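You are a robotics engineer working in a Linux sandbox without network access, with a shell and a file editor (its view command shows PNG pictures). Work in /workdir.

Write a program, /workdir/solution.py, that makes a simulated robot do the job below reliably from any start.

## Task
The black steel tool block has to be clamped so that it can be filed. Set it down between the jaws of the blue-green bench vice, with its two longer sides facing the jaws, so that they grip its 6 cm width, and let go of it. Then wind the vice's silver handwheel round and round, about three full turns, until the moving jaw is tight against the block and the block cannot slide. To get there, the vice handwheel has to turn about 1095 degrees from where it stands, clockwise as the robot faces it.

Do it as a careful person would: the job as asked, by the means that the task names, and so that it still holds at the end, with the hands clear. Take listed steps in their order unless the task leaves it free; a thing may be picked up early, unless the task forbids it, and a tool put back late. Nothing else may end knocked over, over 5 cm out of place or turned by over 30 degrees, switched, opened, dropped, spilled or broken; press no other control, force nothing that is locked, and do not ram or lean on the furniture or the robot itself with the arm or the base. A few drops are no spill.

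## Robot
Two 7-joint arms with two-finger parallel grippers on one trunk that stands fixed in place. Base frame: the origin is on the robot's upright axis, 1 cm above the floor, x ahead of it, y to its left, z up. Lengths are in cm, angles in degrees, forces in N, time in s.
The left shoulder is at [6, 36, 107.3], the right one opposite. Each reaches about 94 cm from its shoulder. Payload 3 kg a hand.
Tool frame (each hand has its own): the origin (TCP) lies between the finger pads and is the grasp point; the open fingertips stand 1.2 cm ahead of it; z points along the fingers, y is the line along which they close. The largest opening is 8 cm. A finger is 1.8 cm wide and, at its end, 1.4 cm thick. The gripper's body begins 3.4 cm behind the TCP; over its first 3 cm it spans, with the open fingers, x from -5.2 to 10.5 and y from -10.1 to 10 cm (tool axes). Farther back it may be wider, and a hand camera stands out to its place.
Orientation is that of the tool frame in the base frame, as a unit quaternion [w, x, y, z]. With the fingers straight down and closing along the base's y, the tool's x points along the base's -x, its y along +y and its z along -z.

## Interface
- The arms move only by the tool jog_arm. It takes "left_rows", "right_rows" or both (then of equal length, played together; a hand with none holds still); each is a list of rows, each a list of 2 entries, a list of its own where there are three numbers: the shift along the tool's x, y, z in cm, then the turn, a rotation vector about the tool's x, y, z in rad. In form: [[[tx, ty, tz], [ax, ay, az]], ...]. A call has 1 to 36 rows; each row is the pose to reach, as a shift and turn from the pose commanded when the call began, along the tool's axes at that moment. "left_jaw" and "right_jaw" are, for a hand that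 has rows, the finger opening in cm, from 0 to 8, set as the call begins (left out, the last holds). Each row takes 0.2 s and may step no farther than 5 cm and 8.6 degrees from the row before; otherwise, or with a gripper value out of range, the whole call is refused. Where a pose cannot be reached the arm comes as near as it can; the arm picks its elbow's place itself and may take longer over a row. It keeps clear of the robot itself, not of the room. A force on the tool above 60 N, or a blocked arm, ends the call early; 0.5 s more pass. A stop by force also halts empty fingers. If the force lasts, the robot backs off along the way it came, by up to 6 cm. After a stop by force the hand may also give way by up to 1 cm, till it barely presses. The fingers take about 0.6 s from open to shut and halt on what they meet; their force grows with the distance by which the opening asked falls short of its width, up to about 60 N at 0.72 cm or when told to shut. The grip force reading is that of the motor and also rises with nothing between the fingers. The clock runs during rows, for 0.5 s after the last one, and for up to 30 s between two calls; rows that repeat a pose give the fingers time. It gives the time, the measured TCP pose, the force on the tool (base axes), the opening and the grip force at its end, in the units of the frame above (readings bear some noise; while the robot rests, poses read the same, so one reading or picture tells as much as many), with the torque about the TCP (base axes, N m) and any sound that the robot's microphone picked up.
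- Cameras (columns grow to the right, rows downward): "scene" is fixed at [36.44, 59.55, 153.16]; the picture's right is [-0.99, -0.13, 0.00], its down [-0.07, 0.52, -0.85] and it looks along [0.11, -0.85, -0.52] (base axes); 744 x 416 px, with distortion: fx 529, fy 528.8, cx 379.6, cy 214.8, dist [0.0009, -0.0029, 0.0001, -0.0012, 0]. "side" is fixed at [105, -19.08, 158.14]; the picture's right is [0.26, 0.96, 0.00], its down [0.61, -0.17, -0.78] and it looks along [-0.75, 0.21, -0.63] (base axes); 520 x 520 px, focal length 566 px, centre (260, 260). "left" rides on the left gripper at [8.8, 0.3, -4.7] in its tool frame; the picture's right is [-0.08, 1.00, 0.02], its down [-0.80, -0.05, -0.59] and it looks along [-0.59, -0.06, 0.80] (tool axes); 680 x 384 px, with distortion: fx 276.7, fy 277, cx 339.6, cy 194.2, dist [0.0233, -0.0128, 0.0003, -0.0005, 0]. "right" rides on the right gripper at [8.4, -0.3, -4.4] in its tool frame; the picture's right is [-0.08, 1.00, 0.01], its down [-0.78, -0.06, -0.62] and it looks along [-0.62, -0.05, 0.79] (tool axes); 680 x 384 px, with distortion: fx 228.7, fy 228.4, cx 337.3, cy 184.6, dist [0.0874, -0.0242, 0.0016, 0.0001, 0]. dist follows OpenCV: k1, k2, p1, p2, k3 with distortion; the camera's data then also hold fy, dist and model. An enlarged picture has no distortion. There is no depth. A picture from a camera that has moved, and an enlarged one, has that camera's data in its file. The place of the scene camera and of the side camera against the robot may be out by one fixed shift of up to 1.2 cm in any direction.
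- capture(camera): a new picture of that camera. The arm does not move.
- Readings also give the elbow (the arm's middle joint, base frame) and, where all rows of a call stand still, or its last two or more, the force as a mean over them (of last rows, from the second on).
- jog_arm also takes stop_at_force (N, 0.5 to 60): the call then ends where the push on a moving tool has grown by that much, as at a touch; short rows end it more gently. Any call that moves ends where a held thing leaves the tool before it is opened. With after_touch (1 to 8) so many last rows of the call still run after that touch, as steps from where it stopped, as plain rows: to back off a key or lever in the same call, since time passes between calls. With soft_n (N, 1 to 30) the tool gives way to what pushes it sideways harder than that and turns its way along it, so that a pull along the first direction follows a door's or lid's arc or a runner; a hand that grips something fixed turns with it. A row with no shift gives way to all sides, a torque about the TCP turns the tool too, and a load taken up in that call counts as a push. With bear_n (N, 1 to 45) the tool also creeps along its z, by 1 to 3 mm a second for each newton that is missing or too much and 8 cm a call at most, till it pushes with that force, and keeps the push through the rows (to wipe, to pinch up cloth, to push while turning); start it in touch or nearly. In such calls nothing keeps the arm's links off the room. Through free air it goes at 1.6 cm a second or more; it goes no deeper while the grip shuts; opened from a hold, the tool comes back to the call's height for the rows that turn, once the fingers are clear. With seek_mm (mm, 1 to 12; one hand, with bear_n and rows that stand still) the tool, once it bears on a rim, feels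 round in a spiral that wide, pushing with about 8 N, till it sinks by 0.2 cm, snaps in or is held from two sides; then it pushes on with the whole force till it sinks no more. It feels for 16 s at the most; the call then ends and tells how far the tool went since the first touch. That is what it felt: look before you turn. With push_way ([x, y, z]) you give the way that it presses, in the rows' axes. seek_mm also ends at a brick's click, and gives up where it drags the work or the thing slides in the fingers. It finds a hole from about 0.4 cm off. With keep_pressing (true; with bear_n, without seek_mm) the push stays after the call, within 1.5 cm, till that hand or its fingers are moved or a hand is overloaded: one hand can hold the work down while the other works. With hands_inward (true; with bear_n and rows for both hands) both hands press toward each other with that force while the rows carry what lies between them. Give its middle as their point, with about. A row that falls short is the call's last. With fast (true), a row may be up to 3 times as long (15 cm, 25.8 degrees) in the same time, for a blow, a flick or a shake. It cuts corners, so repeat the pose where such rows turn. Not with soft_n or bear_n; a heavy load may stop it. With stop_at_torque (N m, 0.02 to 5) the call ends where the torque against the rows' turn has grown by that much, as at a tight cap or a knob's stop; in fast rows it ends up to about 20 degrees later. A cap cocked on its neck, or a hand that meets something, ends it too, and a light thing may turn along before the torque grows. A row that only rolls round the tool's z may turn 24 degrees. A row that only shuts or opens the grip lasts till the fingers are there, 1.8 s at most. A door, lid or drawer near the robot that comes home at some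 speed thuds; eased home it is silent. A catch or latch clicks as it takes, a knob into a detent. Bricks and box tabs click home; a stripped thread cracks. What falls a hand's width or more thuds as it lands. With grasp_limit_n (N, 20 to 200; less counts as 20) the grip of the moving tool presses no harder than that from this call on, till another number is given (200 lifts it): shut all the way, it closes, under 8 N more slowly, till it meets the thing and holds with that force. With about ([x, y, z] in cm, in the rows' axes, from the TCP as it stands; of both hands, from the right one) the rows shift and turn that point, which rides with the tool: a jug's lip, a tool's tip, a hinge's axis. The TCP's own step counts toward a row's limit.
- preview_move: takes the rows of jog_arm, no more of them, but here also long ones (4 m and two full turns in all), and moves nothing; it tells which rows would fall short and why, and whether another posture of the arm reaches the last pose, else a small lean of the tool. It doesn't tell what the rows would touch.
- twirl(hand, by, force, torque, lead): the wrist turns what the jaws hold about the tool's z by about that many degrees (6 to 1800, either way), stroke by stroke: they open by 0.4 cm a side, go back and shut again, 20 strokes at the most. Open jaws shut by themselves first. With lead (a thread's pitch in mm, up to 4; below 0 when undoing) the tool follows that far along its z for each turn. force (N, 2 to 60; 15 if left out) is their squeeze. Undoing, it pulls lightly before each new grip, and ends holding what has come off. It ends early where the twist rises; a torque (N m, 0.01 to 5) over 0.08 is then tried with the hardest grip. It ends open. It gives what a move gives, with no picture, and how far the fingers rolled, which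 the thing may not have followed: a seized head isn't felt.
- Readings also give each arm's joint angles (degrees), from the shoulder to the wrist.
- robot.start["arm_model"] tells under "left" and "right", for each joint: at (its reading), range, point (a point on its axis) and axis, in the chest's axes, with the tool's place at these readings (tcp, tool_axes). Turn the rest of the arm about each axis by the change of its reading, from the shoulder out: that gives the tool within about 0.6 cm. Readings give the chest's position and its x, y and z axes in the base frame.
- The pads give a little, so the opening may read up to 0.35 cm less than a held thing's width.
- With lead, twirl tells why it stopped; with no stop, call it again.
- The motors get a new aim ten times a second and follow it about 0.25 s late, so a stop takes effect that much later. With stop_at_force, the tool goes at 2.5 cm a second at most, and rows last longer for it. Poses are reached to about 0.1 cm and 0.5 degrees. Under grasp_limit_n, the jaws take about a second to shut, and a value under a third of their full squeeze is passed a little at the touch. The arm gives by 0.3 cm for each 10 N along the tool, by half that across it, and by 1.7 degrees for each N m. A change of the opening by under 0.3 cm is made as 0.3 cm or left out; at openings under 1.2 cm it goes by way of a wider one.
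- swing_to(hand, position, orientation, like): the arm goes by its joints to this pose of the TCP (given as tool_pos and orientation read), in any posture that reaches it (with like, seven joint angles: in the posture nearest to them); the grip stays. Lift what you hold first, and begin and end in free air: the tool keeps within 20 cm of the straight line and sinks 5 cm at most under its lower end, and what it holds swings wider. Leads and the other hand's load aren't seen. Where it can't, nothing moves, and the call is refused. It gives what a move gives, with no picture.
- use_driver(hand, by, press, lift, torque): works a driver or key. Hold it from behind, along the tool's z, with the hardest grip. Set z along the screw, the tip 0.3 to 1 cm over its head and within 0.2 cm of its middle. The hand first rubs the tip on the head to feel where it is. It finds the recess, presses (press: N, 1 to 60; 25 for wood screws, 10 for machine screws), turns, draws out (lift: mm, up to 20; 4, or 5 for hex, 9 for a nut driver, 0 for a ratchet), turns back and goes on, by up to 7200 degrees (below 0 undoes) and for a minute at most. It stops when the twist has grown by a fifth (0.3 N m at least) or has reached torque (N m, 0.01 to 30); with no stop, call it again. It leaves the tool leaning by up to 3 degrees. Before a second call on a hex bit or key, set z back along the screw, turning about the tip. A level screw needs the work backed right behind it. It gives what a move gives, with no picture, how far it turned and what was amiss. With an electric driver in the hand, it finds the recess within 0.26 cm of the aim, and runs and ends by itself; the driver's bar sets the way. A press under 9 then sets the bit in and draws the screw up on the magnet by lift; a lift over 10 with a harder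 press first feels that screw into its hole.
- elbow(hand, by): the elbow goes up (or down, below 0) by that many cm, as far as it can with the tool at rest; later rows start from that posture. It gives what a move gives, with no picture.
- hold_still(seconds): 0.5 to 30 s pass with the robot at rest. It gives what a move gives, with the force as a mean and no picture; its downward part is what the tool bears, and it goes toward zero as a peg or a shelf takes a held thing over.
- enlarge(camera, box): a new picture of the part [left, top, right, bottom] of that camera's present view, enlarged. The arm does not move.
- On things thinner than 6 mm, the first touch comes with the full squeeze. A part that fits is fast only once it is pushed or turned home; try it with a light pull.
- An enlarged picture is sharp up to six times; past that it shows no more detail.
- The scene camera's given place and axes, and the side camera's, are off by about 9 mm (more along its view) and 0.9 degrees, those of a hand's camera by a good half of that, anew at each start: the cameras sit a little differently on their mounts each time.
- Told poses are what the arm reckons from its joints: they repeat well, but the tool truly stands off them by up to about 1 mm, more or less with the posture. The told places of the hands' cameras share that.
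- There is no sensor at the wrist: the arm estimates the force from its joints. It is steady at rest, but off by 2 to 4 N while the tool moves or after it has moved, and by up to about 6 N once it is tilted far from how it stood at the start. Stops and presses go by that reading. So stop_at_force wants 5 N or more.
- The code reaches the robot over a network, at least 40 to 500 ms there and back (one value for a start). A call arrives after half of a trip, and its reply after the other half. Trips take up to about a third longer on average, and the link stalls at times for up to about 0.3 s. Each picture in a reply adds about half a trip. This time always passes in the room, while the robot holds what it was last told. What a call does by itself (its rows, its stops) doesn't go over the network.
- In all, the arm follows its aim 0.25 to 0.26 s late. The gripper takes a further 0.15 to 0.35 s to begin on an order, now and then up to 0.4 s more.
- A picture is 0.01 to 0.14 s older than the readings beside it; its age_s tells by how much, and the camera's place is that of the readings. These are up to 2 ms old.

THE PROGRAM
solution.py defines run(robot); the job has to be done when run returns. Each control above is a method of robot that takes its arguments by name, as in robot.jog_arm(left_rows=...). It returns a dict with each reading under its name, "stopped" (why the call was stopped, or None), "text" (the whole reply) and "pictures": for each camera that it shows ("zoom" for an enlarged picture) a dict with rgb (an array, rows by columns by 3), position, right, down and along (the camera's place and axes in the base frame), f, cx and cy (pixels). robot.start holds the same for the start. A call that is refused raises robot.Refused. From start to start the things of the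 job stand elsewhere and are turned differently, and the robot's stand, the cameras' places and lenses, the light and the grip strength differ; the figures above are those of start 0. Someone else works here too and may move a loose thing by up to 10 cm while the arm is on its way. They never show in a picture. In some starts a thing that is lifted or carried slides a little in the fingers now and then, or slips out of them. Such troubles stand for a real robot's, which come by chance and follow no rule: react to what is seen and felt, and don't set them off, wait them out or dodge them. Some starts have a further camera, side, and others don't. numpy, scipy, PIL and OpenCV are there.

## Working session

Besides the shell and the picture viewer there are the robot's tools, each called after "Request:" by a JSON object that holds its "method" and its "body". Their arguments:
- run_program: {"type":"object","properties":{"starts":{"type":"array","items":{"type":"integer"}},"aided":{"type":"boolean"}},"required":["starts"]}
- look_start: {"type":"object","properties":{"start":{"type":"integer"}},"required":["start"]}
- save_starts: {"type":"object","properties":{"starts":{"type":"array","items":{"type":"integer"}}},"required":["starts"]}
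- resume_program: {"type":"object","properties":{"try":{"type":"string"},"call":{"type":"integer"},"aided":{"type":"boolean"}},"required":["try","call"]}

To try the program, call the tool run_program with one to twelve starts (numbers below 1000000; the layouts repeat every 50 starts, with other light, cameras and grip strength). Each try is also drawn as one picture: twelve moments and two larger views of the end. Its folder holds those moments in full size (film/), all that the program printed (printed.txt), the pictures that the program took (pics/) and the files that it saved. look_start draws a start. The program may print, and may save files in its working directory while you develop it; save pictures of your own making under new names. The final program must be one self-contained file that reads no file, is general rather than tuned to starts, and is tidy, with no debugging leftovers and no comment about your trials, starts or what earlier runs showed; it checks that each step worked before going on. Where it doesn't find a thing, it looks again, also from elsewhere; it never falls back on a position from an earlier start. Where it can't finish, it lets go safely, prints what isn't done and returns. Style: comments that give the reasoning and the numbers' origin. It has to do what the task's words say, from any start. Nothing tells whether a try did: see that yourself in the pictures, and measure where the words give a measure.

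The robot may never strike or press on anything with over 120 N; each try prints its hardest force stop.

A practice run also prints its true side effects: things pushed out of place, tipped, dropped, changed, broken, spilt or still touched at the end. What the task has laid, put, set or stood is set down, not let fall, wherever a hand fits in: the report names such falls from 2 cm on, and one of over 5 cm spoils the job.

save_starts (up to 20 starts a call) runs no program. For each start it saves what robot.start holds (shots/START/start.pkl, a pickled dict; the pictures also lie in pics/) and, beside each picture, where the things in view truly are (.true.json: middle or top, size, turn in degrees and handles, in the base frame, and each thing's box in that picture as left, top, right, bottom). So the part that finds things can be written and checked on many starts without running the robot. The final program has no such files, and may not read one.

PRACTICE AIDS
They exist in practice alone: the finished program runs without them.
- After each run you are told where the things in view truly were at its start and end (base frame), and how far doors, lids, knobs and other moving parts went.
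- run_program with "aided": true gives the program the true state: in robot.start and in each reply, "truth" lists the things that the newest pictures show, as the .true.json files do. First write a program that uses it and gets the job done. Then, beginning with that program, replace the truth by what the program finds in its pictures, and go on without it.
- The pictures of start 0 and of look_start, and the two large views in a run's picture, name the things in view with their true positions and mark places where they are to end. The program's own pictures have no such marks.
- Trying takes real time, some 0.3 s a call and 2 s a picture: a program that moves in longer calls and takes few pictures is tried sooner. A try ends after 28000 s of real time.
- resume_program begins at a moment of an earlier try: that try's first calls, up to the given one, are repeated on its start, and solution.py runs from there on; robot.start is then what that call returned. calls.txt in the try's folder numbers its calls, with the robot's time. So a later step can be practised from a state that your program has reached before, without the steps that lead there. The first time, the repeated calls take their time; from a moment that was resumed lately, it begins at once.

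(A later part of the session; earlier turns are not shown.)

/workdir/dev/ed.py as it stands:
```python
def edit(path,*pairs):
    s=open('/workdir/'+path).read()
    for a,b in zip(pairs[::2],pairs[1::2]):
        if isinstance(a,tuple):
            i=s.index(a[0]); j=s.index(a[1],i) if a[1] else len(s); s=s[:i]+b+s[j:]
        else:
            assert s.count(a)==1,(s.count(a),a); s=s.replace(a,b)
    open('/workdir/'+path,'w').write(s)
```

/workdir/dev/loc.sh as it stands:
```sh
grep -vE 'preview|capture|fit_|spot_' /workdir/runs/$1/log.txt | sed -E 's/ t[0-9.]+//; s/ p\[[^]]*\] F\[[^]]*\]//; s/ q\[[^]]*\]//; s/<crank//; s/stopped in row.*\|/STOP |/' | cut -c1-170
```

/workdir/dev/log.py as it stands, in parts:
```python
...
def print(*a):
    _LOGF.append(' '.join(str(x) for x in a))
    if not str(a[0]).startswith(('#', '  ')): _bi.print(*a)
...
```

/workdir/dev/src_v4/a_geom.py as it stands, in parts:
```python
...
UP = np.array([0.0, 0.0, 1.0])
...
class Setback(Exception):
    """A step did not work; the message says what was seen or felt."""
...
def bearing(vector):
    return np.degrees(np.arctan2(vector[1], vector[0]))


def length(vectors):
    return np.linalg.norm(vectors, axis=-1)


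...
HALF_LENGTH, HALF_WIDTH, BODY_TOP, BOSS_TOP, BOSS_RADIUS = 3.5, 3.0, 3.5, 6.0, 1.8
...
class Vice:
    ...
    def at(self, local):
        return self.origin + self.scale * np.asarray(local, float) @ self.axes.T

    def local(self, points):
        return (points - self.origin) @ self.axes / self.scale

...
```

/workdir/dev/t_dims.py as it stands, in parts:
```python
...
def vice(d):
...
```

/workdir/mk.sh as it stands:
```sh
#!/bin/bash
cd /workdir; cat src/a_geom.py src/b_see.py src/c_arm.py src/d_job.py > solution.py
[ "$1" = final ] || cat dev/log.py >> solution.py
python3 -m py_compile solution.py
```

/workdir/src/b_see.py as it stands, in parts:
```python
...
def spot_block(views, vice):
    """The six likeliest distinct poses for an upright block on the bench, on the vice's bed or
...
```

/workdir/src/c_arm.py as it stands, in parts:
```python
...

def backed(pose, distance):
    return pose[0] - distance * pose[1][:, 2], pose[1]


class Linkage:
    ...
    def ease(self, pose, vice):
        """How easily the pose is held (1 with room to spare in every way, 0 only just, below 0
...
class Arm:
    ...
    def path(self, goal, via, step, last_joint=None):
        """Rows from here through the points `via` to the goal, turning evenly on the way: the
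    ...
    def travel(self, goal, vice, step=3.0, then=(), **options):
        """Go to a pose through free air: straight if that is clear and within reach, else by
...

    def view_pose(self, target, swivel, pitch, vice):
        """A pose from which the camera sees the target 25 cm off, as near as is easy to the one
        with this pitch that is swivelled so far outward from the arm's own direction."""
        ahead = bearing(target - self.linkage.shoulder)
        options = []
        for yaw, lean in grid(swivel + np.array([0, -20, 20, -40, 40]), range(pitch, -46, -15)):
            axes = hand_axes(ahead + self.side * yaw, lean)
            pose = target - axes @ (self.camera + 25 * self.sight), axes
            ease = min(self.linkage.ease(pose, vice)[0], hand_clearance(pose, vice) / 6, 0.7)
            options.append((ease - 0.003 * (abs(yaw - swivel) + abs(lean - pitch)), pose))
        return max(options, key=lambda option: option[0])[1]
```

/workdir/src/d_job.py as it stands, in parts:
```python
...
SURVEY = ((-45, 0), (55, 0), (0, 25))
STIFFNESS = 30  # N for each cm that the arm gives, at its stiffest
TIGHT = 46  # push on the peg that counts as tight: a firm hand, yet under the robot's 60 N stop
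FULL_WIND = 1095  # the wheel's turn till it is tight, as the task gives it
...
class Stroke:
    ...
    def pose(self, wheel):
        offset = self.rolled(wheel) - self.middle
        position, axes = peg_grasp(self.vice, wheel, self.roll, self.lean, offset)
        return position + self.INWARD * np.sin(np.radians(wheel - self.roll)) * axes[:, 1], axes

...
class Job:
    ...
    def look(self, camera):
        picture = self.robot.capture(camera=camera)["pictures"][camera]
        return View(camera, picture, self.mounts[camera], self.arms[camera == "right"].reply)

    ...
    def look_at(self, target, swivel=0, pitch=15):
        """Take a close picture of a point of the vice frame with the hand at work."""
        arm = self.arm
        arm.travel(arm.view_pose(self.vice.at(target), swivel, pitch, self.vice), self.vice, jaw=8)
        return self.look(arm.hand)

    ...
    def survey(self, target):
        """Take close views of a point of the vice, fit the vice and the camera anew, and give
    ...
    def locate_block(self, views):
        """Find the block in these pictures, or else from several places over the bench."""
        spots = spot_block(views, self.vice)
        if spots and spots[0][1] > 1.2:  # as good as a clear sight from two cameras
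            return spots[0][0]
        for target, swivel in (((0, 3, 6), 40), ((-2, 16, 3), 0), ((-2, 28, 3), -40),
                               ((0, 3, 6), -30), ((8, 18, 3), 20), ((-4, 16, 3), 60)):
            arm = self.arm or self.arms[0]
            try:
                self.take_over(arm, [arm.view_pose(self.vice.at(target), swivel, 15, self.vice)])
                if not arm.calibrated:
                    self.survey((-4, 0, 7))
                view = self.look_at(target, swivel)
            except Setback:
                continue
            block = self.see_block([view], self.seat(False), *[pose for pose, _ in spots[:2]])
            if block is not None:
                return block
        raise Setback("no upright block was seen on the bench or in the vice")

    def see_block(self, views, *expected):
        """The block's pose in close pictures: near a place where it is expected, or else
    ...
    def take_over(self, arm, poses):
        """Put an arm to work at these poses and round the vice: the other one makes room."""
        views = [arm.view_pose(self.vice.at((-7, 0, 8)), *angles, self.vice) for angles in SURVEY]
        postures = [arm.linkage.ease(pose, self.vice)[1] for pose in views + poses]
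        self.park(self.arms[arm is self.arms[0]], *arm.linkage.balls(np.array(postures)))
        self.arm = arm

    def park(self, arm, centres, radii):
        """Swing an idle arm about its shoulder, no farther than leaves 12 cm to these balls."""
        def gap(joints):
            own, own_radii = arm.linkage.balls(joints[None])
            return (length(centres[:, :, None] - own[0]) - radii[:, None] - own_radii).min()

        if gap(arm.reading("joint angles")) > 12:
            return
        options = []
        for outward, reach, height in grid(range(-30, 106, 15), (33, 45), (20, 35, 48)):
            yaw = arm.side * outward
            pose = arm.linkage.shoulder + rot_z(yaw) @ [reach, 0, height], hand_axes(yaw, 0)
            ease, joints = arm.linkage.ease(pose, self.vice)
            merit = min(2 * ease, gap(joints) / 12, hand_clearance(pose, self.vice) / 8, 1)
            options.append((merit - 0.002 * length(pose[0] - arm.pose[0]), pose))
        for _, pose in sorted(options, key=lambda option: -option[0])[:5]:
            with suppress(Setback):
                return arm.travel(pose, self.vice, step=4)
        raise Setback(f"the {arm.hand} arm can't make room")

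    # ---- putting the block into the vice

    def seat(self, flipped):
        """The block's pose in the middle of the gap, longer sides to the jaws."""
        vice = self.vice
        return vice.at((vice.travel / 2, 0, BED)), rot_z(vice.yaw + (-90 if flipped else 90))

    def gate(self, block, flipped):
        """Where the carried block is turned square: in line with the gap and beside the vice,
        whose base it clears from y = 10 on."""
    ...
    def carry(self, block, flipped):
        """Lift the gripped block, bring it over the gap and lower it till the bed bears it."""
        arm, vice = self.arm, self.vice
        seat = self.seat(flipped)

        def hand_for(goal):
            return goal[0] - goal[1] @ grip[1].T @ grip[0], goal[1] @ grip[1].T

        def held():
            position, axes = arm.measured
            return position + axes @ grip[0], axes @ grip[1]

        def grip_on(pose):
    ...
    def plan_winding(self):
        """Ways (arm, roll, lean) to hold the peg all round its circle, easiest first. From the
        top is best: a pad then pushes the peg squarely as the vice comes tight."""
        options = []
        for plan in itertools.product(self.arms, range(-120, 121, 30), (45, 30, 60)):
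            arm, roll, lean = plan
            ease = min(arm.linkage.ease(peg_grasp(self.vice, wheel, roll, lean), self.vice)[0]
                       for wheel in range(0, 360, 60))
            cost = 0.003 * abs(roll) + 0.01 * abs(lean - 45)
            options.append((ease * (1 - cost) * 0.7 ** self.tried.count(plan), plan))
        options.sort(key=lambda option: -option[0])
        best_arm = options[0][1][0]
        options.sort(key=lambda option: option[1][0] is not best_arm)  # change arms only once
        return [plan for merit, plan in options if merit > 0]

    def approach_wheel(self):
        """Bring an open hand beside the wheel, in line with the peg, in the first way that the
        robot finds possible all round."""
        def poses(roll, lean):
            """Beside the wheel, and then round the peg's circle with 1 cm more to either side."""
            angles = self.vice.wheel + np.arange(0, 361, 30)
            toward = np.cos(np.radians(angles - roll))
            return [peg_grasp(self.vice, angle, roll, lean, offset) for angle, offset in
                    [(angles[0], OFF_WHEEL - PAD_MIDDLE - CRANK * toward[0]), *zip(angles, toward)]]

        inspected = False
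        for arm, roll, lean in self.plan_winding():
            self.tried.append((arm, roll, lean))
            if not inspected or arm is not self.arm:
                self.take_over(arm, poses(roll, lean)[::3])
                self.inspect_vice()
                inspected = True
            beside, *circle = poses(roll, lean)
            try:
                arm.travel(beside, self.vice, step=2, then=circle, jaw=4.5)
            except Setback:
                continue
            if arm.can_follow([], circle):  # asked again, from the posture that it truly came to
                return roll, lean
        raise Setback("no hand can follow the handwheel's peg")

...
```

```bash
cd /workdir && bash dev/loc.sh 040_start202 | awk '/approach_wheel \[-30/ {f=1} f' | grep -v travel | head -56 | cut -c1-135; grep -n "stopped in row" runs/040_start202/log.txt | cut -c1-420
```

```text
    approach_wheel [-30, 45]
#173 move r n14 w4.49/0.1 |loc[-18.37, -0.97, 3.71] d[0.04, -0.05, 0.05] a0.4 Fv[1.0, -3.0, -1.0]
#174 grip_peg r n1 w3.3/0.0 |loc[-18.36, -0.98, 3.71] d[0.01, -0.01, 0.0] a0.0 Fv[1.0, -3.0, -1.0]
#175 move<grip_peg r n1 w3.3/0.1 |loc[-18.35, -0.43, 4.06] d[0.05, 0.02, -0.01] a0.4 Fv[-0.0, -3.0, -2.0]
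#176 grip<grip_peg r n1 w2.11/27.3 |loc[-18.34, -0.64, 4.16] d[0.06, -0.21, 0.1] a0.5 Fv[-1.0, -6.0, 1.0]
#177 move<press_on r n1 w2.11/27.6 |loc[-18.34, -0.64, 4.17] d[0.06, 0.06, 0.25] a0.5 Fv[0.0, -3.0, 2.0]
#178 move<press_on r n1 w2.11/27.4 |loc[-18.34, -0.64, 4.17] d[0.06, 0.35, 0.35] a0.4 Fv[2.0, 1.0, 3.0]
#179 move<press_on r n1 w2.11/26.6 |loc[-18.34, -0.64, 4.16] d[0.03, 0.63, 0.45] a0.2 Fv[3.0, 5.0, 5.0]
#180 move<press_on r n1 w2.11/26.6 |loc[-18.35, -0.65, 4.16] d[-0.04, 0.89, 0.58] a0.3 Fv[1.0, 8.0, 7.0]
#181 move<press_on r n1 w2.11/26.5 |loc[-18.35, -0.65, 4.16] d[-0.06, 1.17, 0.69] a0.5 Fv[2.0, 11.0, 8.0]
#182 move<press_on r n1 w2.11/27.3 |loc[-18.36, -0.66, 4.16] d[-0.1, 1.44, 0.82] a0.7 Fv[3.0, 14.0, 10.0]
#183 move<press_on r n1 w2.11/27.1 |loc[-18.35, -0.66, 4.16] d[-0.13, 1.7, 0.96] a0.8 Fv[0.0, 18.0, 11.0]
#184 move<press_on r n1 w2.11/26.7 |loc[-18.36, -0.67, 4.16] d[-0.14, 1.96, 1.1] a1.3 Fv[2.0, 21.0, 14.0]
#185 move<press_on r n1 w2.11/27.5 |loc[-18.36, -0.67, 4.16] d[-0.17, 2.23, 1.23] a1.4 Fv[3.0, 24.0, 15.0]
#186 move<press_on r n1 w2.14/27.1 |loc[-18.36, -0.68, 4.15] d[-0.21, 2.48, 1.36] a1.8 Fv[0.0, 27.0, 16.0]
#187 move<press_on r n1 w2.14/26.9 |loc[-18.36, -0.71, 4.11] d[-0.22, 2.72, 1.45] a2.0 Fv[1.0, 31.0, 18.0]
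#188 move<press_on r n1 w2.14/26.5 |loc[-18.37, -0.76, 3.99] d[-0.25, 2.92, 1.48] a2.2 Fv[3.0, 33.0, 19.0]
#189 move<press_on r n1 w2.14/26.8 |loc[-18.36, -0.89, 3.8] d[-0.29, 3.02, 1.43] a1.9 Fv[0.0, 35.0, 18.0]
#190 move<press_on r n1 w2.14/27.1 |loc[-18.37, -1.04, 3.5] d[-0.3, 3.04, 1.29] a1.9 Fv[1.0, 35.0, 15.0]
#191 move<press_on r n1 w2.14/26.8 |loc[-18.33, -1.21, 3.18] d[-0.28, 3.03, 1.22] a1.6 Fv[2.0, 35.0, 15.0]
#192 move<press_on r n1 w2.14/26.6 |loc[-18.31, -1.42, 2.87] d[-0.29, 2.94, 1.21] a1.8 Fv[1.0, 34.0, 15.0]
#193 move<press_on r n1 w0.0/21.5 stops so far: 1, the hardest at 60 N STOP |loc[-18.54, -2.16, 1.71] d[-0.55, 2.25, 0.31] a0.9 Fv[-7.0
#194 move<leave_wheel r n1 w0.0/21.8 stops so far: 1, the hardest at 60 N |loc[-18.54, -2.16, 1.71] d[0.23, 0.15, 0.05] a0.0 Fv[1.0, 0.
#195 move<leave_wheel r n1 w0.0/21.9 stops so far: 1, the hardest at 60 N |loc[-18.54, -2.16, 1.71] d[0.21, 0.14, 0.09] a0.2 Fv[1.0, 1.
#196 move<leave_wheel r n1 w0.0/21.3 stops so far: 1, the hardest at 60 N |loc[-18.54, -2.16, 1.71] d[0.18, 0.11, 0.15] a0.2 Fv[1.0, -1
#197 grip<leave_wheel r n1 w4.45/0.0 stops so far: 1, the hardest at 60 N |loc[-18.56, -2.23, 1.75] d[0.16, 0.04, 0.2] a0.5 Fv[1.0, -1.
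#198 move<leave_wheel r n10 w4.45/0.0 stops so far: 1, the hardest at 60 N |loc[-18.52, 2.13, 9.2] d[0.05, 0.07, 0.01] a0.2 Fv[0.0, -2.
    read_wheel_and_jaw [61.546, 42.283, 89.818, 46.361, 1.071, 18.219, 1.782]
Looking again, since the peg is not between the fingers.
    plan_winding [['right', 0, 60], ['right', 30, 45], ['right', -60, 45], ['right', 30, 60]]
    read_wheel_and_jaw [61.544, 42.285, 89.808, 46.339, 1.071, 18.248, 1.788]
    approach_wheel [0, 60]
#220 move r n12 w4.45/0.0 stops so far: 1, the hardest at 60 N |loc[-18.99, -1.07, 3.63] d[0.01, 0.06, -0.05] a0.2 Fv[1.0, -1.0, -0.0]
#221 grip_peg r n1 w3.37/0.1 stops so far: 1, the hardest at 60 N |loc[-18.99, -1.07, 3.63] d[0.0, 0.0, 0.0] a0.1 Fv[1.0, -2.0, -0.0]
#222 move<grip_peg r n1 w3.37/0.1 stops so far: 1, the hardest at 60 N |loc[-19.01, -0.98, 3.75] d[-0.01, 0.07, -0.07] a0.2 Fv[1.0, -2.
#223 grip<grip_peg r n1 w2.11/27.2 stops so far: 1, the hardest at 60 N |loc[-19.0, -1.13, 3.78] d[0.0, -0.09, -0.03] a0.2 Fv[1.0, -4.0
#224 move<press_on r n1 w2.14/27.1 stops so far: 1, the hardest at 60 N |loc[-19.0, -1.13, 3.78] d[0.0, 0.2, -0.01] a0.2 Fv[1.0, 0.0, 0
#225 move<press_on r n1 w2.14/26.7 stops so far: 1, the hardest at 60 N |loc[-19.0, -1.13, 3.78] d[-0.01, 0.5, 0.01] a0.2 Fv[3.0, 6.0, 
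#226 move<press_on r n1 w2.14/26.4 stops so far: 1, the hardest at 60 N |loc[-19.0, -1.13, 3.78] d[-0.05, 0.8, 0.04] a0.1 Fv[1.0, 10.0,
#227 move<press_on r n1 w2.14/26.6 stops so far: 1, the hardest at 60 N |loc[-19.0, -1.13, 3.78] d[-0.06, 1.1, 0.07] a0.2 Fv[1.0, 15.0,
#228 move<press_on r n1 w2.14/27.3 stops so far: 1, the hardest at 60 N |loc[-19.0, -1.13, 3.78] d[-0.08, 1.4, 0.11] a0.2 Fv[2.0, 19.0,
#229 move<press_on r n1 w2.14/27.1 stops so far: 1, the hardest at 60 N |loc[-19.0, -1.13, 3.78] d[-0.12, 1.7, 0.16] a0.4 Fv[-1.0, 23.0
#230 move<press_on r n1 w2.14/26.6 stops so far: 1, the hardest at 60 N |loc[-18.99, -1.13, 3.78] d[-0.11, 1.99, 0.19] a0.5 Fv[2.0, 29.
#231 move<press_on r n1 w2.14/26.7 stops so far: 1, the hardest at 60 N |loc[-18.99, -1.13, 3.77] d[-0.13, 2.28, 0.22] a0.6 Fv[3.0, 34.
#232 move<press_on r n1 w2.14/26.9 stops so far: 1, the hardest at 60 N |loc[-18.99, -1.13, 3.77] d[-0.19, 2.58, 0.29] a0.8 Fv[1.0, 38.
#233 move<press_on r n1 w2.14/27.3 stops so far: 1, the hardest at 60 N |loc[-18.98, -1.14, 3.77] d[-0.19, 2.87, 0.33] a0.9 Fv[1.0, 41.
#234 move<press_on r n1 w2.14/26.8 stops so far: 1, the hardest at 60 N |loc[-18.98, -1.14, 3.77] d[-0.22, 3.06, 0.37] a1.1 Fv[2.0, 44.
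#235 move<press_on r n1 w2.14/26.7 stops so far: 1, the hardest at 60 N |loc[-18.98, -1.14, 3.77] d[-0.25, 3.16, 0.4] a1.1 Fv[2.0, 46.0
#236 move<press_on r n1 w2.14/27.4 stops so far: 1, the hardest at 60 N |loc[-18.98, -1.15, 3.77] d[-0.28, 3.25, 0.42] a1.2 Fv[-1.0, 47
    press_on [20.25, np.False_]
#237 grip<nip_up r n1 w2.14/27.0 stops so far: 1, the hardest at 60 N |loc[-18.98, -1.15, 3.77] d[-0.28, 3.25, 0.42] a1.2 Fv[-1.0, 47.0
#238 nip_up r n8 w2.11/27.0 stops so far: 1, the hardest at 60 N |loc[-18.99, -1.18, 3.63] d[-0.29, 3.22, 0.26] a0.9 Fv[-1.0, 47.0, 4.0
#239 move<leave_wheel r n1 w2.11/26.7 stops so far: 1, the hardest at 60 N |loc[-18.99, -1.17, 3.63] d[-0.27, 1.66, 0.14] a0.3 Fv[-4.0,
#240 move<leave_wheel r n1 w2.11/26.9 stops so far: 1, the hardest at 60 N |loc[-18.99, -1.17, 3.63] d[-0.13, 0.85, 0.02] a0.3 Fv[-4.0,
#241 move<leave_wheel r n1 w2.11/27.0 stops so far: 1, the hardest at 60 N |loc[-18.99, -1.17, 3.63] d[-0.01, 0.5, -0.01] a0.2 Fv[-1.0,
#242 grip<leave_wheel r n1 w4.49/0.1 stops so far: 1, the hardest at 60 N |loc[-18.99, -1.17, 3.63] d[-0.01, 0.5, -0.01] a0.2 Fv[0.0, -
31:#26 t45.5 move<carry l n12 p[61.63, 42.3, 101.14] F[-0.5, -2.0, -13.8] w3.54/26.9 q[1, 6, -8, 120, 1, 54, -73] stopped in row 10 (left hand): the force on the tool changed by as much as was asked; the commanded pose now lies on the row's line, as far along as the tool got |loc[0.04, -0.04, 3.26] d[0.02, 0.01, 1.06] a0.4 Fv[-2.0, -1.0, -14.0]
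224:#193 t310.8 move<press_on r n1 p[49.51, 26.32, 99.45] F[-1.6, -8.1, -1.4] w0.0/21.5 q[71, 31, -18, 98, -70, 22, 60] stops so far: 1, the hardest at 60 N stopped in row 1 (right hand): the force on the tool passed its limit at 60 N (the readings are from after the stop); the commanded pose is now the measured one |loc[-18.54, -2.16, 1.71] d[-0.55, 2.25, 0.31] a0.9 Fv[-7.0, -4.0, -1.0]
```

```bash
cd /workdir && python3 - <<'E'
import sys; sys.path.insert(0,'dev')
from ed import edit
edit('src/d_job.py',
('''        """Ways (arm, roll, lean) to hold the peg all round''', '''        for plan in itertools.product(self.arms, range(-120'''),
'''        """Ways (arm, roll, lean) to hold the peg all round its circle, best first: easy for the
        arm, from near the top, and with a pad square to the peg's way as the vice comes tight."""
        tight, options = (self.unwound or self.vice).wheel + FULL_WIND, []
''',
'''            cost = 0.003 * abs(roll) + 0.01 * abs(lean - 45)
''',
'''            slant = np.sin(np.radians(tight - roll))
            cost = 0.002 * abs(roll) + 0.01 * abs(lean - 45) + 0.5 * slant ** 2
''')
E
./mk.sh; sed -i 's/w\[:2\]/w[:5]/' dev/t_plan.py; OMP_NUM_THREADS=1 python3 dev/t_plan.py 2>&1 | sed -E 's/ .*\| \[/ [/' | sed -E "s/[' ]//g" | awk -F'[' '{k=$2; sub(/\].*/,"",k); a[k]=a[k]" "$1} END {for (k in a) print k, ":", a[k]}'
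```

```text
(l,0,45),(l,30,45),(l,0,60),(l,30,60),(l,0,30) :  20
(r,0,45),(r,30,45),(r,0,60),(r,30,60),(r,-30,45) :  2
(l,0,45),(l,30,45),(l,0,60),(l,30,60),(l,30,30) :  1 38
(l,0,45),(l,30,45),(l,0,60),(l,0,30),(l,30,60) :  0 3 4 5 6 8 9 10 11 12 13 14 15 16 17 18 19 21 22 23 24 25 26 27 28 29 30 31 32 33 34 35 36 37 39
(l,-60,45),(l,-120,45),(l,-90,45),(l,-30,60),(l,-120,60) :  7
```

Request:
{"method": "run_program", "body": {"starts": [307,357,252]}}

```text
start 307: the program ran to its end; ended at 2155 s after 8046 calls; force stops 0; side effects: none; picture: runs/041_start307/film.png
truly, at the start (base frame, cm): tool block middle [43.2, -42.6, 93.8], turned -30.0 degrees; vice jaws top [35.0, -66.3, 96.6], turned -139.0 degrees; vice handwheel middle [24.3, -54.0, 98.8], turned to -0.0 degrees (shut 0.0, open 360.0); vice jaw middle [30.9, -61.6, 98.4], slid to -0.0 (shut -1.6, open 2.7); wire brush middle [59.8, -55.4, 92.8], turned -173.0 degrees
truly, at the end (base frame, cm): tool block middle [43.2, -42.6, 93.8], turned -30.0 degrees; vice jaws top [35.0, -66.3, 96.6], turned -139.0 degrees; vice handwheel middle [24.3, -54.0, 98.8], turned to -0.0 degrees (shut 0.0, open 360.0); vice jaw middle [30.9, -61.6, 98.4], slid to -0.0 (shut -1.6, open 2.7); wire brush middle [59.8, -55.4, 92.8], turned -173.0 degrees; oilstone middle [59.5, -40.2, 91.8], turned -147.0 degrees
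truly, parts that move: vice handwheel turns from 0 (shut) to 360 (open) degrees: -0 at the start, -0 to -0 on the way, -0 at the end; vice jaw slides from -16 (shut) to 27 (open) mm: -0 at the start, -0 to -0 on the way, -0 at the end; finishing bench right drawer slides from 0 (shut) to 399 (open) mm: 0 at the start, 0 to 0 on the way, 0 at the end
Looking again, since no upright block was seen on the bench or in the vice.
Looking again, since no upright block was seen on the bench or in the vice.
Looking again, since no upright block was seen on the bench or in the vice.
Looking again, since no upright block was seen on the bench or in the vice.
Looking again, since no upright block was seen on the bench or in the vice.
Looking again, since no upright block was seen on the bench or in the vice.
Looking again, since no upright block was seen on the bench or in the vice.
Looking again, since no upright block was seen on the bench or in the vice.
Looking again, since no upright block was seen on the bench or in the vice.
Looking again, since no upright block was seen on the bench or in the vice.
Looking again, since no upright block was seen on the bench or in the vice.
Looking again, since no upright block was seen on the bench or in the vice.
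Looking again, since no upright block was seen on the bench or in the vice.
Looking again, since no upright block was seen on the bench or in the vice.
Looking again, since no upright block was seen on the bench or in the vice.
Looking again, since no upright block was seen on the bench or in the vice.
Looking again, since no upright block was seen on the bench or in the vice.
Looking again, since no upright block was seen on the bench or in the vice.
Looking again, since no upright block was seen on the bench or in the vice.
Looking again, since no upright block was seen on the bench or in the vice.
Looking again, since no upright block was seen on the bench or in the vice.
Looking again, since no upright block was seen on the bench or in the vice.
Looking again, since no upright block was seen on the bench or in the vice.
Looking again, since no upright block was seen on the bench or in the vice.
Looking again, since no upright block was seen on the bench or in the vice.
Not done: putting the block in and clamping it, because there were too many setbacks.

start 357: the program ran to its end; ended at 618 s after 556 calls; force stops 0; side effects: none; picture: runs/041_start357/film.png
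truly, at the start (base frame, cm): tool block middle [43.2, -42.6, 93.8], turned -30.0 degrees; vice jaws top [34.9, -66.3, 96.6], turned -139.0 degrees; vice handwheel middle [24.3, -54.0, 98.8], turned to -0.0 degrees (shut 0.0, open 360.0); vice jaw middle [30.9, -61.6, 98.4], slid to -0.0 (shut -1.6, open 2.7); wire brush middle [59.8, -55.4, 92.8], turned -173.0 degrees; oilstone middle [59.5, -40.3, 91.8], turned -147.0 degrees
truly, at the end (base frame, cm): tool block middle [35.5, -67.1, 99.8], turned 41.0 degrees; vice jaws top [34.9, -66.3, 96.6], turned -139.0 degrees; vice handwheel middle [24.2, -54.1, 98.8], turned to 1098.0 degrees (shut 0.0, open 360.0); vice jaw middle [32.2, -63.1, 98.4], slid to 1.96 (shut -1.6, open 2.7); wire brush middle [59.8, -55.4, 92.8], turned -173.0 degrees; oilstone middle [59.5, -40.3, 91.8], turned -147.0 degrees
truly, parts that move: vice handwheel turns from 0 (shut) to 360 (open) degrees: -0 at the start, -0 to 1098.1 on the way, 1098 at the end; vice jaw slides from -16 (shut) to 27 (open) mm: -0 at the start, -0 to 19.6 on the way, 19.6 at the end; finishing bench right drawer slides from 0 (shut) to 399 (open) mm: 0 at the start, 0 to 0 on the way, 0 at the end
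Looking again, since the hand could not push the peg on.
Looking again, since the hand could not push the peg on.
The block is clamped; the handwheel has turned 1097 degrees.

start 252: the program ran to its end; ended at 260 s after 169 calls; force stops 0; side effects: none; picture: runs/041_start252/film.png
truly, at the start (base frame, cm): tool block middle [50.5, 55.8, 93.0], turned 6.0 degrees; vice jaws top [61.5, 42.3, 95.8], turned -44.0 degrees; vice handwheel middle [50.3, 30.6, 98.0], turned to 0.0 degrees (shut 0.0, open 360.0)
truly, at the end (base frame, cm): tool block middle [62.2, 43.0, 99.0], turned -44.0 degrees; vice jaws top [61.5, 42.3, 95.8], turned -44.0 degrees; vice handwheel middle [50.4, 30.5, 98.0], turned to 1099.9 degrees (shut 0.0, open 360.0); vice jaw middle [58.6, 39.3, 97.6], slid to 1.96 (shut -1.6, open 2.7); wire brush middle [49.7, 74.4, 92.0], turned -60.0 degrees; oilstone middle [32.0, 58.8, 91.0], turned -67.0 degrees; wire wheel brush middle [36.4, 93.3, 106.9], turned to 0.0 degrees (shut 0.0, open 360.0); rusty hub middle [67.0, 72.7, 92.7], turned -133.0 degrees; rusty hub middle [60.2, 80.9, 92.7], turned 102.0 degrees
truly, parts that move: vice handwheel turns from 0 (shut) to 360 (open) degrees: 0 at the start, -0.9 to 1100 on the way, 1099.9 at the end; vice jaw slides from -16 (shut) to 27 (open) mm: 0 at the start, 0 to 19.6 on the way, 19.6 at the end; finishing bench right drawer slides from 0 (shut) to 397 (open) mm: 0 at the start, 0 to 0 on the way, 0 at the end; wire wheel brush turns from 0 (shut) to 360 (open) degrees: 0 at the start, 0 to 0 on the way, 0 at the end
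Looking again, since the block is not where it was.
The block is clamped; the handwheel has turned 1100 degrees.
```

```bash
cd /workdir && ./mk.sh final; for s in 307 357 252; do grep -E "approach_wheel \[|  press_on|Looking|plan_wind" runs/041_start$s/log.txt; done
```

```text
Looking again, since no upright block was seen on the bench or in the vice.
Looking again, since no upright block was seen on the bench or in the vice.
Looking again, since no upright block was seen on the bench or in the vice.
Looking again, since no upright block was seen on the bench or in the vice.
Looking again, since no upright block was seen on the bench or in the vice.
Looking again, since no upright block was seen on the bench or in the vice.
Looking again, since no upright block was seen on the bench or in the vice.
Looking again, since no upright block was seen on the bench or in the vice.
Looking again, since no upright block was seen on the bench or in the vice.
Looking again, since no upright block was seen on the bench or in the vice.
Looking again, since no upright block was seen on the bench or in the vice.
Looking again, since no upright block was seen on the bench or in the vice.
Looking again, since no upright block was seen on the bench or in the vice.
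Looking again, since no upright block was seen on the bench or in the vice.
Looking again, since no upright block was seen on the bench or in the vice.
Looking again, since no upright block was seen on the bench or in the vice.
Looking again, since no upright block was seen on the bench or in the vice.
Looking again, since no upright block was seen on the bench or in the vice.
Looking again, since no upright block was seen on the bench or in the vice.
Looking again, since no upright block was seen on the bench or in the vice.
Looking again, since no upright block was seen on the bench or in the vice.
Looking again, since no upright block was seen on the bench or in the vice.
Looking again, since no upright block was seen on the bench or in the vice.
Looking again, since no upright block was seen on the bench or in the vice.
Looking again, since no upright block was seen on the bench or in the vice.
    plan_winding [['left', -60, 45], ['left', -120, 45], ['left', -90, 45], ['left', -30, 60]]
    approach_wheel [-120, 45]
Looking again, since the hand could not push the peg on.
    plan_winding [['left', -90, 45], ['left', -30, 60], ['left', -60, 45], ['left', -120, 45]]
    approach_wheel [-120, 45]
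Looking again, since the hand could not push the peg on.
    plan_winding [['left', -90, 45], ['left', -30, 60], ['left', -60, 45], ['left', -120, 45]]
    approach_wheel [-120, 45]
Looking again, since the block is not where it was.
    plan_winding [['right', 0, 45], ['right', 30, 45], ['right', 0, 60], ['right', 30, 60]]
    approach_wheel [0, 45]
    press_on [1102.32, np.False_]
```

```bash
cd /workdir; head -8 runs/041_start307/log.txt | cut -c1-360; echo ...; grep -vE "preview" runs/041_start307/log.txt | head -20 | cut -c1-250; sed -E 's/^#[0-9]+ //; s/row [0-9, ]+ \(row [0-9]+:/(/; s/short by[^;]*;//; s/it does with.*//' runs/041_start307/log.txt | grep preview | sort | uniq -c | sort -rn | head -8 | cut -c1-260
```

```text
    fit_vice [35.3, -66.385, 90.395, -49.099, 1.074, 0.0, 0.0]
    read_wheel_and_jaw [35.3, -66.385, 90.395, -49.099, 1.074, -0.242, -0.025]
    spot_block [[[[43.58, -42.65, 90.4], 'yaw148.0 tilt0.0'], 1.14], [[[50.37, -42.58, 90.4], 'yaw144.0 tilt0.0'], 0.77], [[[50.26, -41.87, 90.4], 'yaw156.0 tilt0.0'], 0.73], [[[44.09, -40.49, 90.4], 'yaw-68.0 tilt0.0'], 0.71]]
#2 t12.3 travel<park r n7 p[29.3, -59.33, 127.29] F[1.3, 1.2, -0.4] w8.0/0.0 q[-36, -39, -6, 125, -4, 94, 4] |loc[-8.62, 0.08, 27.05] d[-0.02, -0.05, 0.0] a0.1 Fv[-0.0, 2.0, -0.0]
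#4 t16.5 travel<look_at l n17 p[30.67, -49.03, 109.46] F[-0.6, -0.3, -0.3] w8.0/0.0 q[63, 48, 17, 62, -11, 27, -3] |loc[-15.04, 7.32, 10.45] d[0.02, -0.03, -0.01] a0.2 Fv[-0.0, -1.0, -0.0]
    fit_vice [34.89, -66.473, 90.367, -48.995, 1.078, -0.242, -0.025]
#6 preview can_follow<travel<look_at<survey left hand would fall short: row 2, 3 (row 2: the arm would meet the other arm; short by 1.8 cm and 7.0 degrees; no clear posture reaches the last pose from here)
#7 preview can_follow<travel<look_at<survey left hand would fall short: row 2, 3 (row 2: the arm would meet the other arm; short by 1.8 cm and 7.0 degrees; no clear posture reaches the last pose from here)
...
    fit_vice [35.3, -66.385, 90.395, -49.099, 1.074, 0.0, 0.0]
    read_wheel_and_jaw [35.3, -66.385, 90.395, -49.099, 1.074, -0.242, -0.025]
    spot_block [[[[43.58, -42.65, 90.4], 'yaw148.0 tilt0.0'], 1.14], [[[50.37, -42.58, 90.4], 'yaw144.0 tilt0.0'], 0.77], [[[50.26, -41.87, 90.4], 'yaw156.0 tilt0.0'], 0.73], [[[44.09, -40.49, 90.4], 'yaw-68.0 tilt0.0'], 0.71]]
#2 t12.3 travel<park r n7 p[29.3, -59.33, 127.29] F[1.3, 1.2, -0.4] w8.0/0.0 q[-36, -39, -6, 125, -4, 94, 4] |loc[-8.62, 0.08, 27.05] d[-0.02, -0.05, 0.0] a0.1 Fv[-0.0, 2.0, -0.0]
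#4 t16.5 travel<look_at l n17 p[30.67, -49.03, 109.46] F[-0.6, -0.3, -0.3] w8.0/0.0 q[63, 48, 17, 62, -11, 27, -3] |loc[-15.04, 7.32, 10.45] d[0.02, -0.03, -0.01] a0.2 Fv[-0.0, -1.0, -0.0]
    fit_vice [34.89, -66.473, 90.367, -48.995, 1.078, -0.242, -0.025]
#55 t22.8 travel<park r n2 p[29.35, -59.32, 127.29] F[0.4, 2.0, 2.5] w8.0/0.0 q[-36, -39, -6, 125, -4, 94, 4] |loc[-8.38, 0.48, 26.94] d[0.0, -0.01, 0.0] a0.3 Fv[-1.0, 2.0, 2.0]
#57 t23.9 travel<look_at l n2 p[30.3, -49.05, 109.46] F[0.6, -0.5, 0.4] w8.0/0.1 q[63, 48, 17, 62, -12, 27, -2] |loc[-14.99, 7.39, 10.41] d[-0.02, 0.0, -0.01] a0.3 Fv[1.0, 0.0, 0.0]
    fit_vice [34.868, -66.537, 90.244, -48.937, 1.082, -0.242, -0.025]
#108 t30.5 travel<park r n2 p[29.34, -59.31, 127.31] F[0.2, 1.8, 2.6] w8.0/0.0 q[-36, -39, -6, 125, -4, 94, 4] |loc[-8.39, 0.54, 26.96] d[-0.01, -0.01, 0.02] a0.3 Fv[-1.0, 1.0, 3.0]
#110 t31.6 travel<look_at l n2 p[30.33, -49.17, 109.36] F[0.1, -0.3, 0.2] w8.0/0.1 q[63, 48, 17, 62, -12, 27, -2] |loc[-14.86, 7.38, 10.37] d[0.07, 0.01, -0.01] a0.4 Fv[0.0, -0.0, 0.0]
    fit_vice [34.877, -66.54, 90.241, -48.925, 1.082, -0.242, -0.025]
#161 t38.0 travel<park r n2 p[29.35, -59.31, 127.31] F[0.2, 1.9, 2.7] w8.0/0.0 q[-36, -39, -6, 125, -4, 94, 4] |loc[-8.39, 0.54, 26.95] d[-0.01, -0.0, 0.02] a0.3 Fv[-1.0, 1.0, 3.0]
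#163 t39.2 travel<look_at l n2 p[30.33, -49.16, 109.36] F[0.1, -0.3, 0.2] w8.0/0.0 q[63, 48, 17, 62, -12, 27, -2] |loc[-14.87, 7.38, 10.37] d[0.05, 0.01, -0.01] a0.4 Fv[0.0, -0.0, 0.0]
    fit_vice [34.881, -66.539, 90.243, -48.925, 1.082, -0.242, -0.025]
#214 t45.8 travel<park r n2 p[29.35, -59.31, 127.31] F[0.1, 1.7, 2.7] w8.0/0.0 q[-36, -39, -6, 125, -4, 94, 4] |loc[-8.39, 0.54, 26.95] d[-0.01, -0.0, 0.02] a0.3 Fv[-1.0, 1.0, 3.0]
#216 t46.9 travel<look_at l n2 p[30.34, -49.16, 109.36] F[0.1, -0.3, 0.2] w8.0/0.1 q[63, 48, 17, 62, -12, 27, -2] |loc[-14.86, 7.39, 10.37] d[0.06, 0.01, -0.02] a0.4 Fv[0.0, -0.0, 0.0]
    fit_vice [34.886, -66.537, 90.246, -48.919, 1.082, -0.242, -0.025]
#267 t53.5 travel<park r n2 p[29.35, -59.31, 127.31] F[0.2, 2.0, 2.7] w8.0/0.1 q[-36, -39, -6, 125, -4, 94, 4] |loc[-8.4, 0.53, 26.95] d[-0.01, -0.0, 0.02] a0.3 Fv[-1.0, 1.0, 3.0]
#269 t54.6 travel<look_at l n2 p[30.34, -49.16, 109.36] F[0.1, -0.3, 0.2] w8.0/0.0 q[63, 48, 17, 62, -12, 27, -2] |loc[-14.86, 7.39, 10.36] d[0.06, 0.01, -0.02] a0.4 Fv[0.0, -0.0, 0.0]
   3600 preview can_follow<travel<look_at<survey left hand would fall short: ( the arm would meet the other arm;  no clear posture reaches the last pose from here)
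   3600 preview can_follow<travel<look_at<survey left hand would fall short: ( the arm is stretched;  no clear posture reaches the last pose from here)
```

View /workdir/runs/041_start307/film.png

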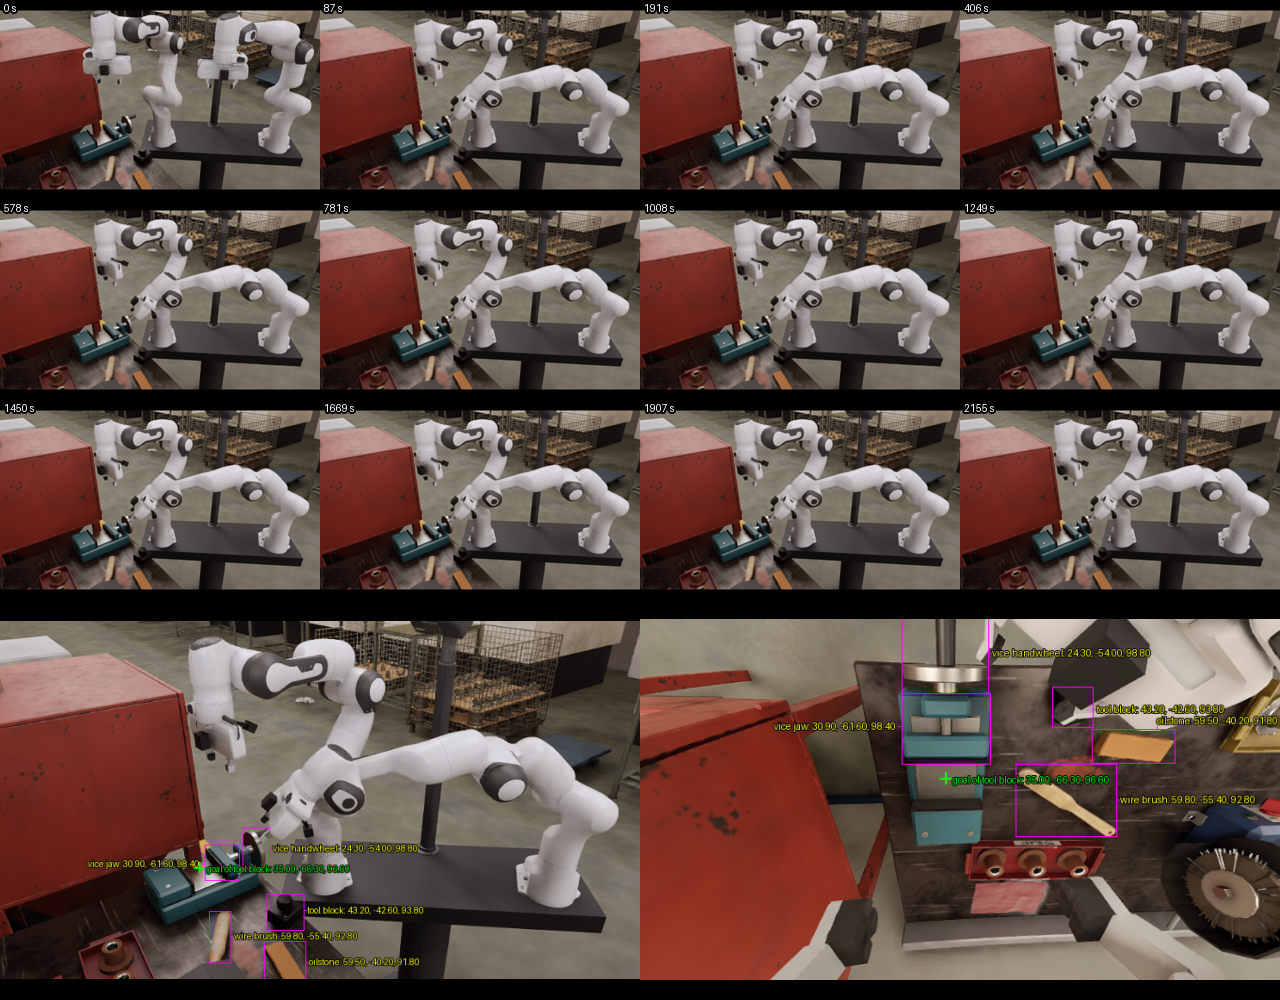

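```bash
cd /workdir && python3 - <<'E'
import sys; sys.path.insert(0,'dev')
from ed import edit
edit('src/c_arm.py',
('''    def view_pose(self, target, swivel, pitch, vice):''', '''        ahead = bearing(target'''),
'''    def travel_to_any(self, goals, vice, **options):
        """Go to the first of the five best goals that there is a way to."""
        for goal in goals[:4]:
            with suppress(Setback):
                return self.travel(goal, vice, **options)
        return self.travel(goals[4], vice, **options)

    def view_poses(self, target, swivel, pitch, vice):
        """Poses from which the camera sees the target 25 cm off. Best are easy ones near to that
        with this pitch which is swivelled so far outward from the arm's own direction."""
''',
'''        return max(options, key=lambda option: option[0])[1]
''',
'''        return ranked(options)
''',
'''def backed(pose, distance):
    return pose[0] - distance * pose[1][:, 2], pose[1]
''',
'''def ranked(options):
    """The things of (merit, thing) pairs, best first."""
    return [thing for _, thing in sorted(options, key=lambda option: -option[0])]
''')
edit('src/d_job.py',
'''STIFFNESS = 30''',
'''# Where to look for the block, as a point of the vice frame and a swivel: the vice and the bench
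# beside it, each from two sides, as the vice may hide it from one.
SEARCH = [((0, 3, 6), 40), ((-2, 16, 3), 0), ((-2, 28, 3), -40), ((0, 3, 6), -30),
          ((8, 18, 3), 20), ((-4, 16, 3), 60)]
STIFFNESS = 30''',
('''        arm = self.arm
        arm.travel(arm.view_pose(''', '''        return self.look(arm.hand)'''),
'''        arm, vice = self.arm, self.vice
        arm.travel_to_any(arm.view_poses(vice.at(target), swivel, pitch, vice), vice, jaw=8)
''',
('''        """Find the block in these pictures, or else''', '''        raise Setback("no upright block'''),
'''        """Find the block in these pictures, or else by close looks with either hand."""
        spots = spot_block(views, self.vice)[:2]
        # 1.2 is a clear sight from two cameras. After three setbacks, even that is checked.
        if spots and spots[0][1] > 1.2 and len(self.tried) < 3:
            return spots[0][0]
        likely = [pose for pose, _ in spots]
        places = [(self.vice.local(foot) + BODY_TOP * UP, 0) for foot, _ in likely] + SEARCH
        bench = self.vice.at((0, 12, 0))
        nearest = ranked((-length(arm.linkage.shoulder - bench), arm) for arm in self.arms)
        arms = sorted(nearest, key=lambda arm: arm is not self.arm)
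        for arm, (target, swivel) in itertools.product(arms, places):
            with suppress(Setback):
                self.take_over(arm, arm.view_poses(self.vice.at(target), swivel, 15, self.vice)[:1])
                if not arm.calibrated:
                    self.survey((-4, 0, 7))
                block = self.see_block([self.look_at(target, swivel)], self.seat(False), *likely)
                if block is not None:
                    return block
''',
'''        views = [arm.view_pose(self.vice.at((-7, 0, 8)), *angles, self.vice) for angles in SURVEY]
        postures = [arm.linkage.ease(pose, self.vice)[1] for pose in views + poses]
''',
'''        vice = self.vice
        views = [arm.view_poses(vice.at((-7, 0, 8)), *angles, vice)[0] for angles in SURVEY]
        postures = [arm.linkage.ease(pose, vice)[1] for pose in views + poses]
''',
('''        for _, pose in sorted(options, key=lambda option: -option[0])[:5]:''', '''
    # ---- putting the block'''),
'''        arm.travel_to_any(ranked(options), self.vice, step=4)
''',
('''        options.sort(key=lambda option: -option[0])
        best_arm''', '''
    def approach_wheel'''),
'''        plans = ranked(option for option in options if option[0] > 0)
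        return sorted(plans, key=lambda plan: plan[0] is not plans[0][0])  # change arms only once
''')
E
grep -n "backed" src/*.py; ./mk.sh; awk 'length>100 {print FILENAME": "FNR": "length}' src/*.py
python3 - <<'E'
import glob,re
v=[]
for f in sorted(glob.glob('runs/0[34]*/log.txt')):
    L=open(f).read().split('\n')
    for i,l in enumerate(L):
        if 'read_wheel_and_jaw' in l and i>3 and 'fit_block' in L[i+1]:
            v.append((float(L[i+1].rsplit(',',1)[1].strip(' ]')),f[5:-8]))
print(len(v),sorted(v)[:8], sorted(v)[len(v)//2])
E
```

```text
90 [(0.64, '034_start57'), (0.65, '031_start57'), (0.65, '031_start57'), (0.66, '031_start57'), (0.66, '034_start57'), (0.67, '034_start57'), (0.67, '041_start357'), (0.68, '041_start357')] (0.8, '030_start76')
```

Request:
{"method": "run_program", "body": {"starts": [307,407,457]}}

```text
start 307: the program ran to its end; ended at 288 s after 271 calls; force stops 0; side effects: none; picture: runs/042_start307/film.png
truly, at the start (base frame, cm): tool block middle [43.2, -42.6, 93.8], turned -30.0 degrees; vice jaws top [35.0, -66.3, 96.6], turned -139.0 degrees; vice handwheel middle [24.3, -54.0, 98.8], turned to -0.0 degrees (shut 0.0, open 360.0); vice jaw middle [30.9, -61.6, 98.4], slid to -0.0 (shut -1.6, open 2.7); wire brush middle [59.8, -55.4, 92.8], turned -173.0 degrees
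truly, at the end (base frame, cm): tool block middle [35.5, -67.1, 99.8], turned 41.0 degrees; vice jaws top [35.0, -66.3, 96.6], turned -139.0 degrees; vice handwheel middle [24.2, -54.1, 98.8], turned to 1099.3 degrees (shut 0.0, open 360.0); vice jaw middle [32.2, -63.1, 98.4], slid to 1.96 (shut -1.6, open 2.7); wire brush middle [59.8, -55.4, 92.8], turned -173.0 degrees; oilstone middle [59.5, -40.2, 91.8], turned -147.0 degrees
truly, parts that move: vice handwheel turns from 0 (shut) to 360 (open) degrees: -0 at the start, -0 to 1099.9 on the way, 1099.3 at the end; vice jaw slides from -16 (shut) to 27 (open) mm: -0 at the start, -0 to 19.6 on the way, 19.6 at the end; finishing bench right drawer slides from 0 (shut) to 399 (open) mm: 0 at the start, 0 to 0 on the way, 0 at the end; wire wheel brush turns from 0 (shut) to 360 (open) degrees: 0 at the start, 0 to 0 on the way, 0 at the end
Looking again, since the block is not where it was.
The block is clamped; the handwheel has turned 1100 degrees.

start 407: the program ran to its end; ended at 338 s after 491 calls; force stops 0; side effects: none; picture: runs/042_start407/film.png
truly, at the start (base frame, cm): tool block middle [43.2, -42.6, 93.8], turned -30.0 degrees; vice jaws top [35.0, -66.3, 96.6], turned -139.0 degrees; vice handwheel middle [24.3, -54.0, 98.8], turned to -0.0 degrees (shut 0.0, open 360.0); vice jaw middle [30.9, -61.6, 98.4], slid to -0.0 (shut -1.6, open 2.7); wire brush middle [59.8, -55.4, 92.8], turned -173.0 degrees; oilstone middle [59.5, -40.2, 91.8], turned -147.0 degrees
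truly, at the end (base frame, cm): tool block middle [35.5, -67.2, 99.8], turned 41.0 degrees; vice jaws top [35.0, -66.3, 96.6], turned -139.0 degrees; vice handwheel middle [24.2, -54.1, 98.8], turned to 1098.8 degrees (shut 0.0, open 360.0); vice jaw middle [32.2, -63.1, 98.4], slid to 1.96 (shut -1.6, open 2.7); wire brush middle [59.8, -55.4, 92.8], turned -173.0 degrees; oilstone middle [59.5, -40.2, 91.8], turned -147.0 degrees
truly, parts that move: vice handwheel turns from 0 (shut) to 360 (open) degrees: -0 at the start, -0 to 1098.9 on the way, 1098.8 at the end; vice jaw slides from -16 (shut) to 27 (open) mm: -0 at the start, -0 to 19.6 on the way, 19.6 at the end; finishing bench right drawer slides from 0 (shut) to 399 (open) mm: 0 at the start, 0 to 0 on the way, 0 at the end
The block is clamped; the handwheel has turned 1099 degrees.

start 457: the program ran to its end; ended at 270 s after 253 calls; force stops 0; side effects: none; picture: runs/042_start457/film.png
truly, at the start (base frame, cm): tool block middle [43.2, -42.6, 93.8], turned -30.0 degrees; vice jaws top [34.9, -66.3, 96.6], turned -139.0 degrees; vice handwheel middle [24.3, -54.0, 98.8], turned to -0.0 degrees (shut 0.0, open 360.0); vice jaw middle [30.9, -61.6, 98.4], slid to -0.0 (shut -1.6, open 2.7)
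truly, at the end (base frame, cm): tool block middle [35.5, -67.1, 99.8], turned 41.0 degrees; vice jaws top [34.9, -66.3, 96.6], turned -139.0 degrees; vice handwheel middle [24.2, -54.1, 98.8], turned to 1098.8 degrees (shut 0.0, open 360.0); vice jaw middle [32.2, -63.1, 98.4], slid to 1.96 (shut -1.6, open 2.7); wire brush middle [59.8, -55.4, 92.8], turned -173.0 degrees; oilstone middle [59.5, -40.3, 91.8], turned -147.0 degrees
truly, parts that move: vice handwheel turns from 0 (shut) to 360 (open) degrees: -0 at the start, -0 to 1098.9 on the way, 1098.8 at the end; vice jaw slides from -16 (shut) to 27 (open) mm: -0 at the start, -0 to 19.6 on the way, 19.6 at the end; finishing bench right drawer slides from 0 (shut) to 399 (open) mm: 0 at the start, 0 to 0 on the way, 0 at the end
The block is clamped; the handwheel has turned 1098 degrees.
```

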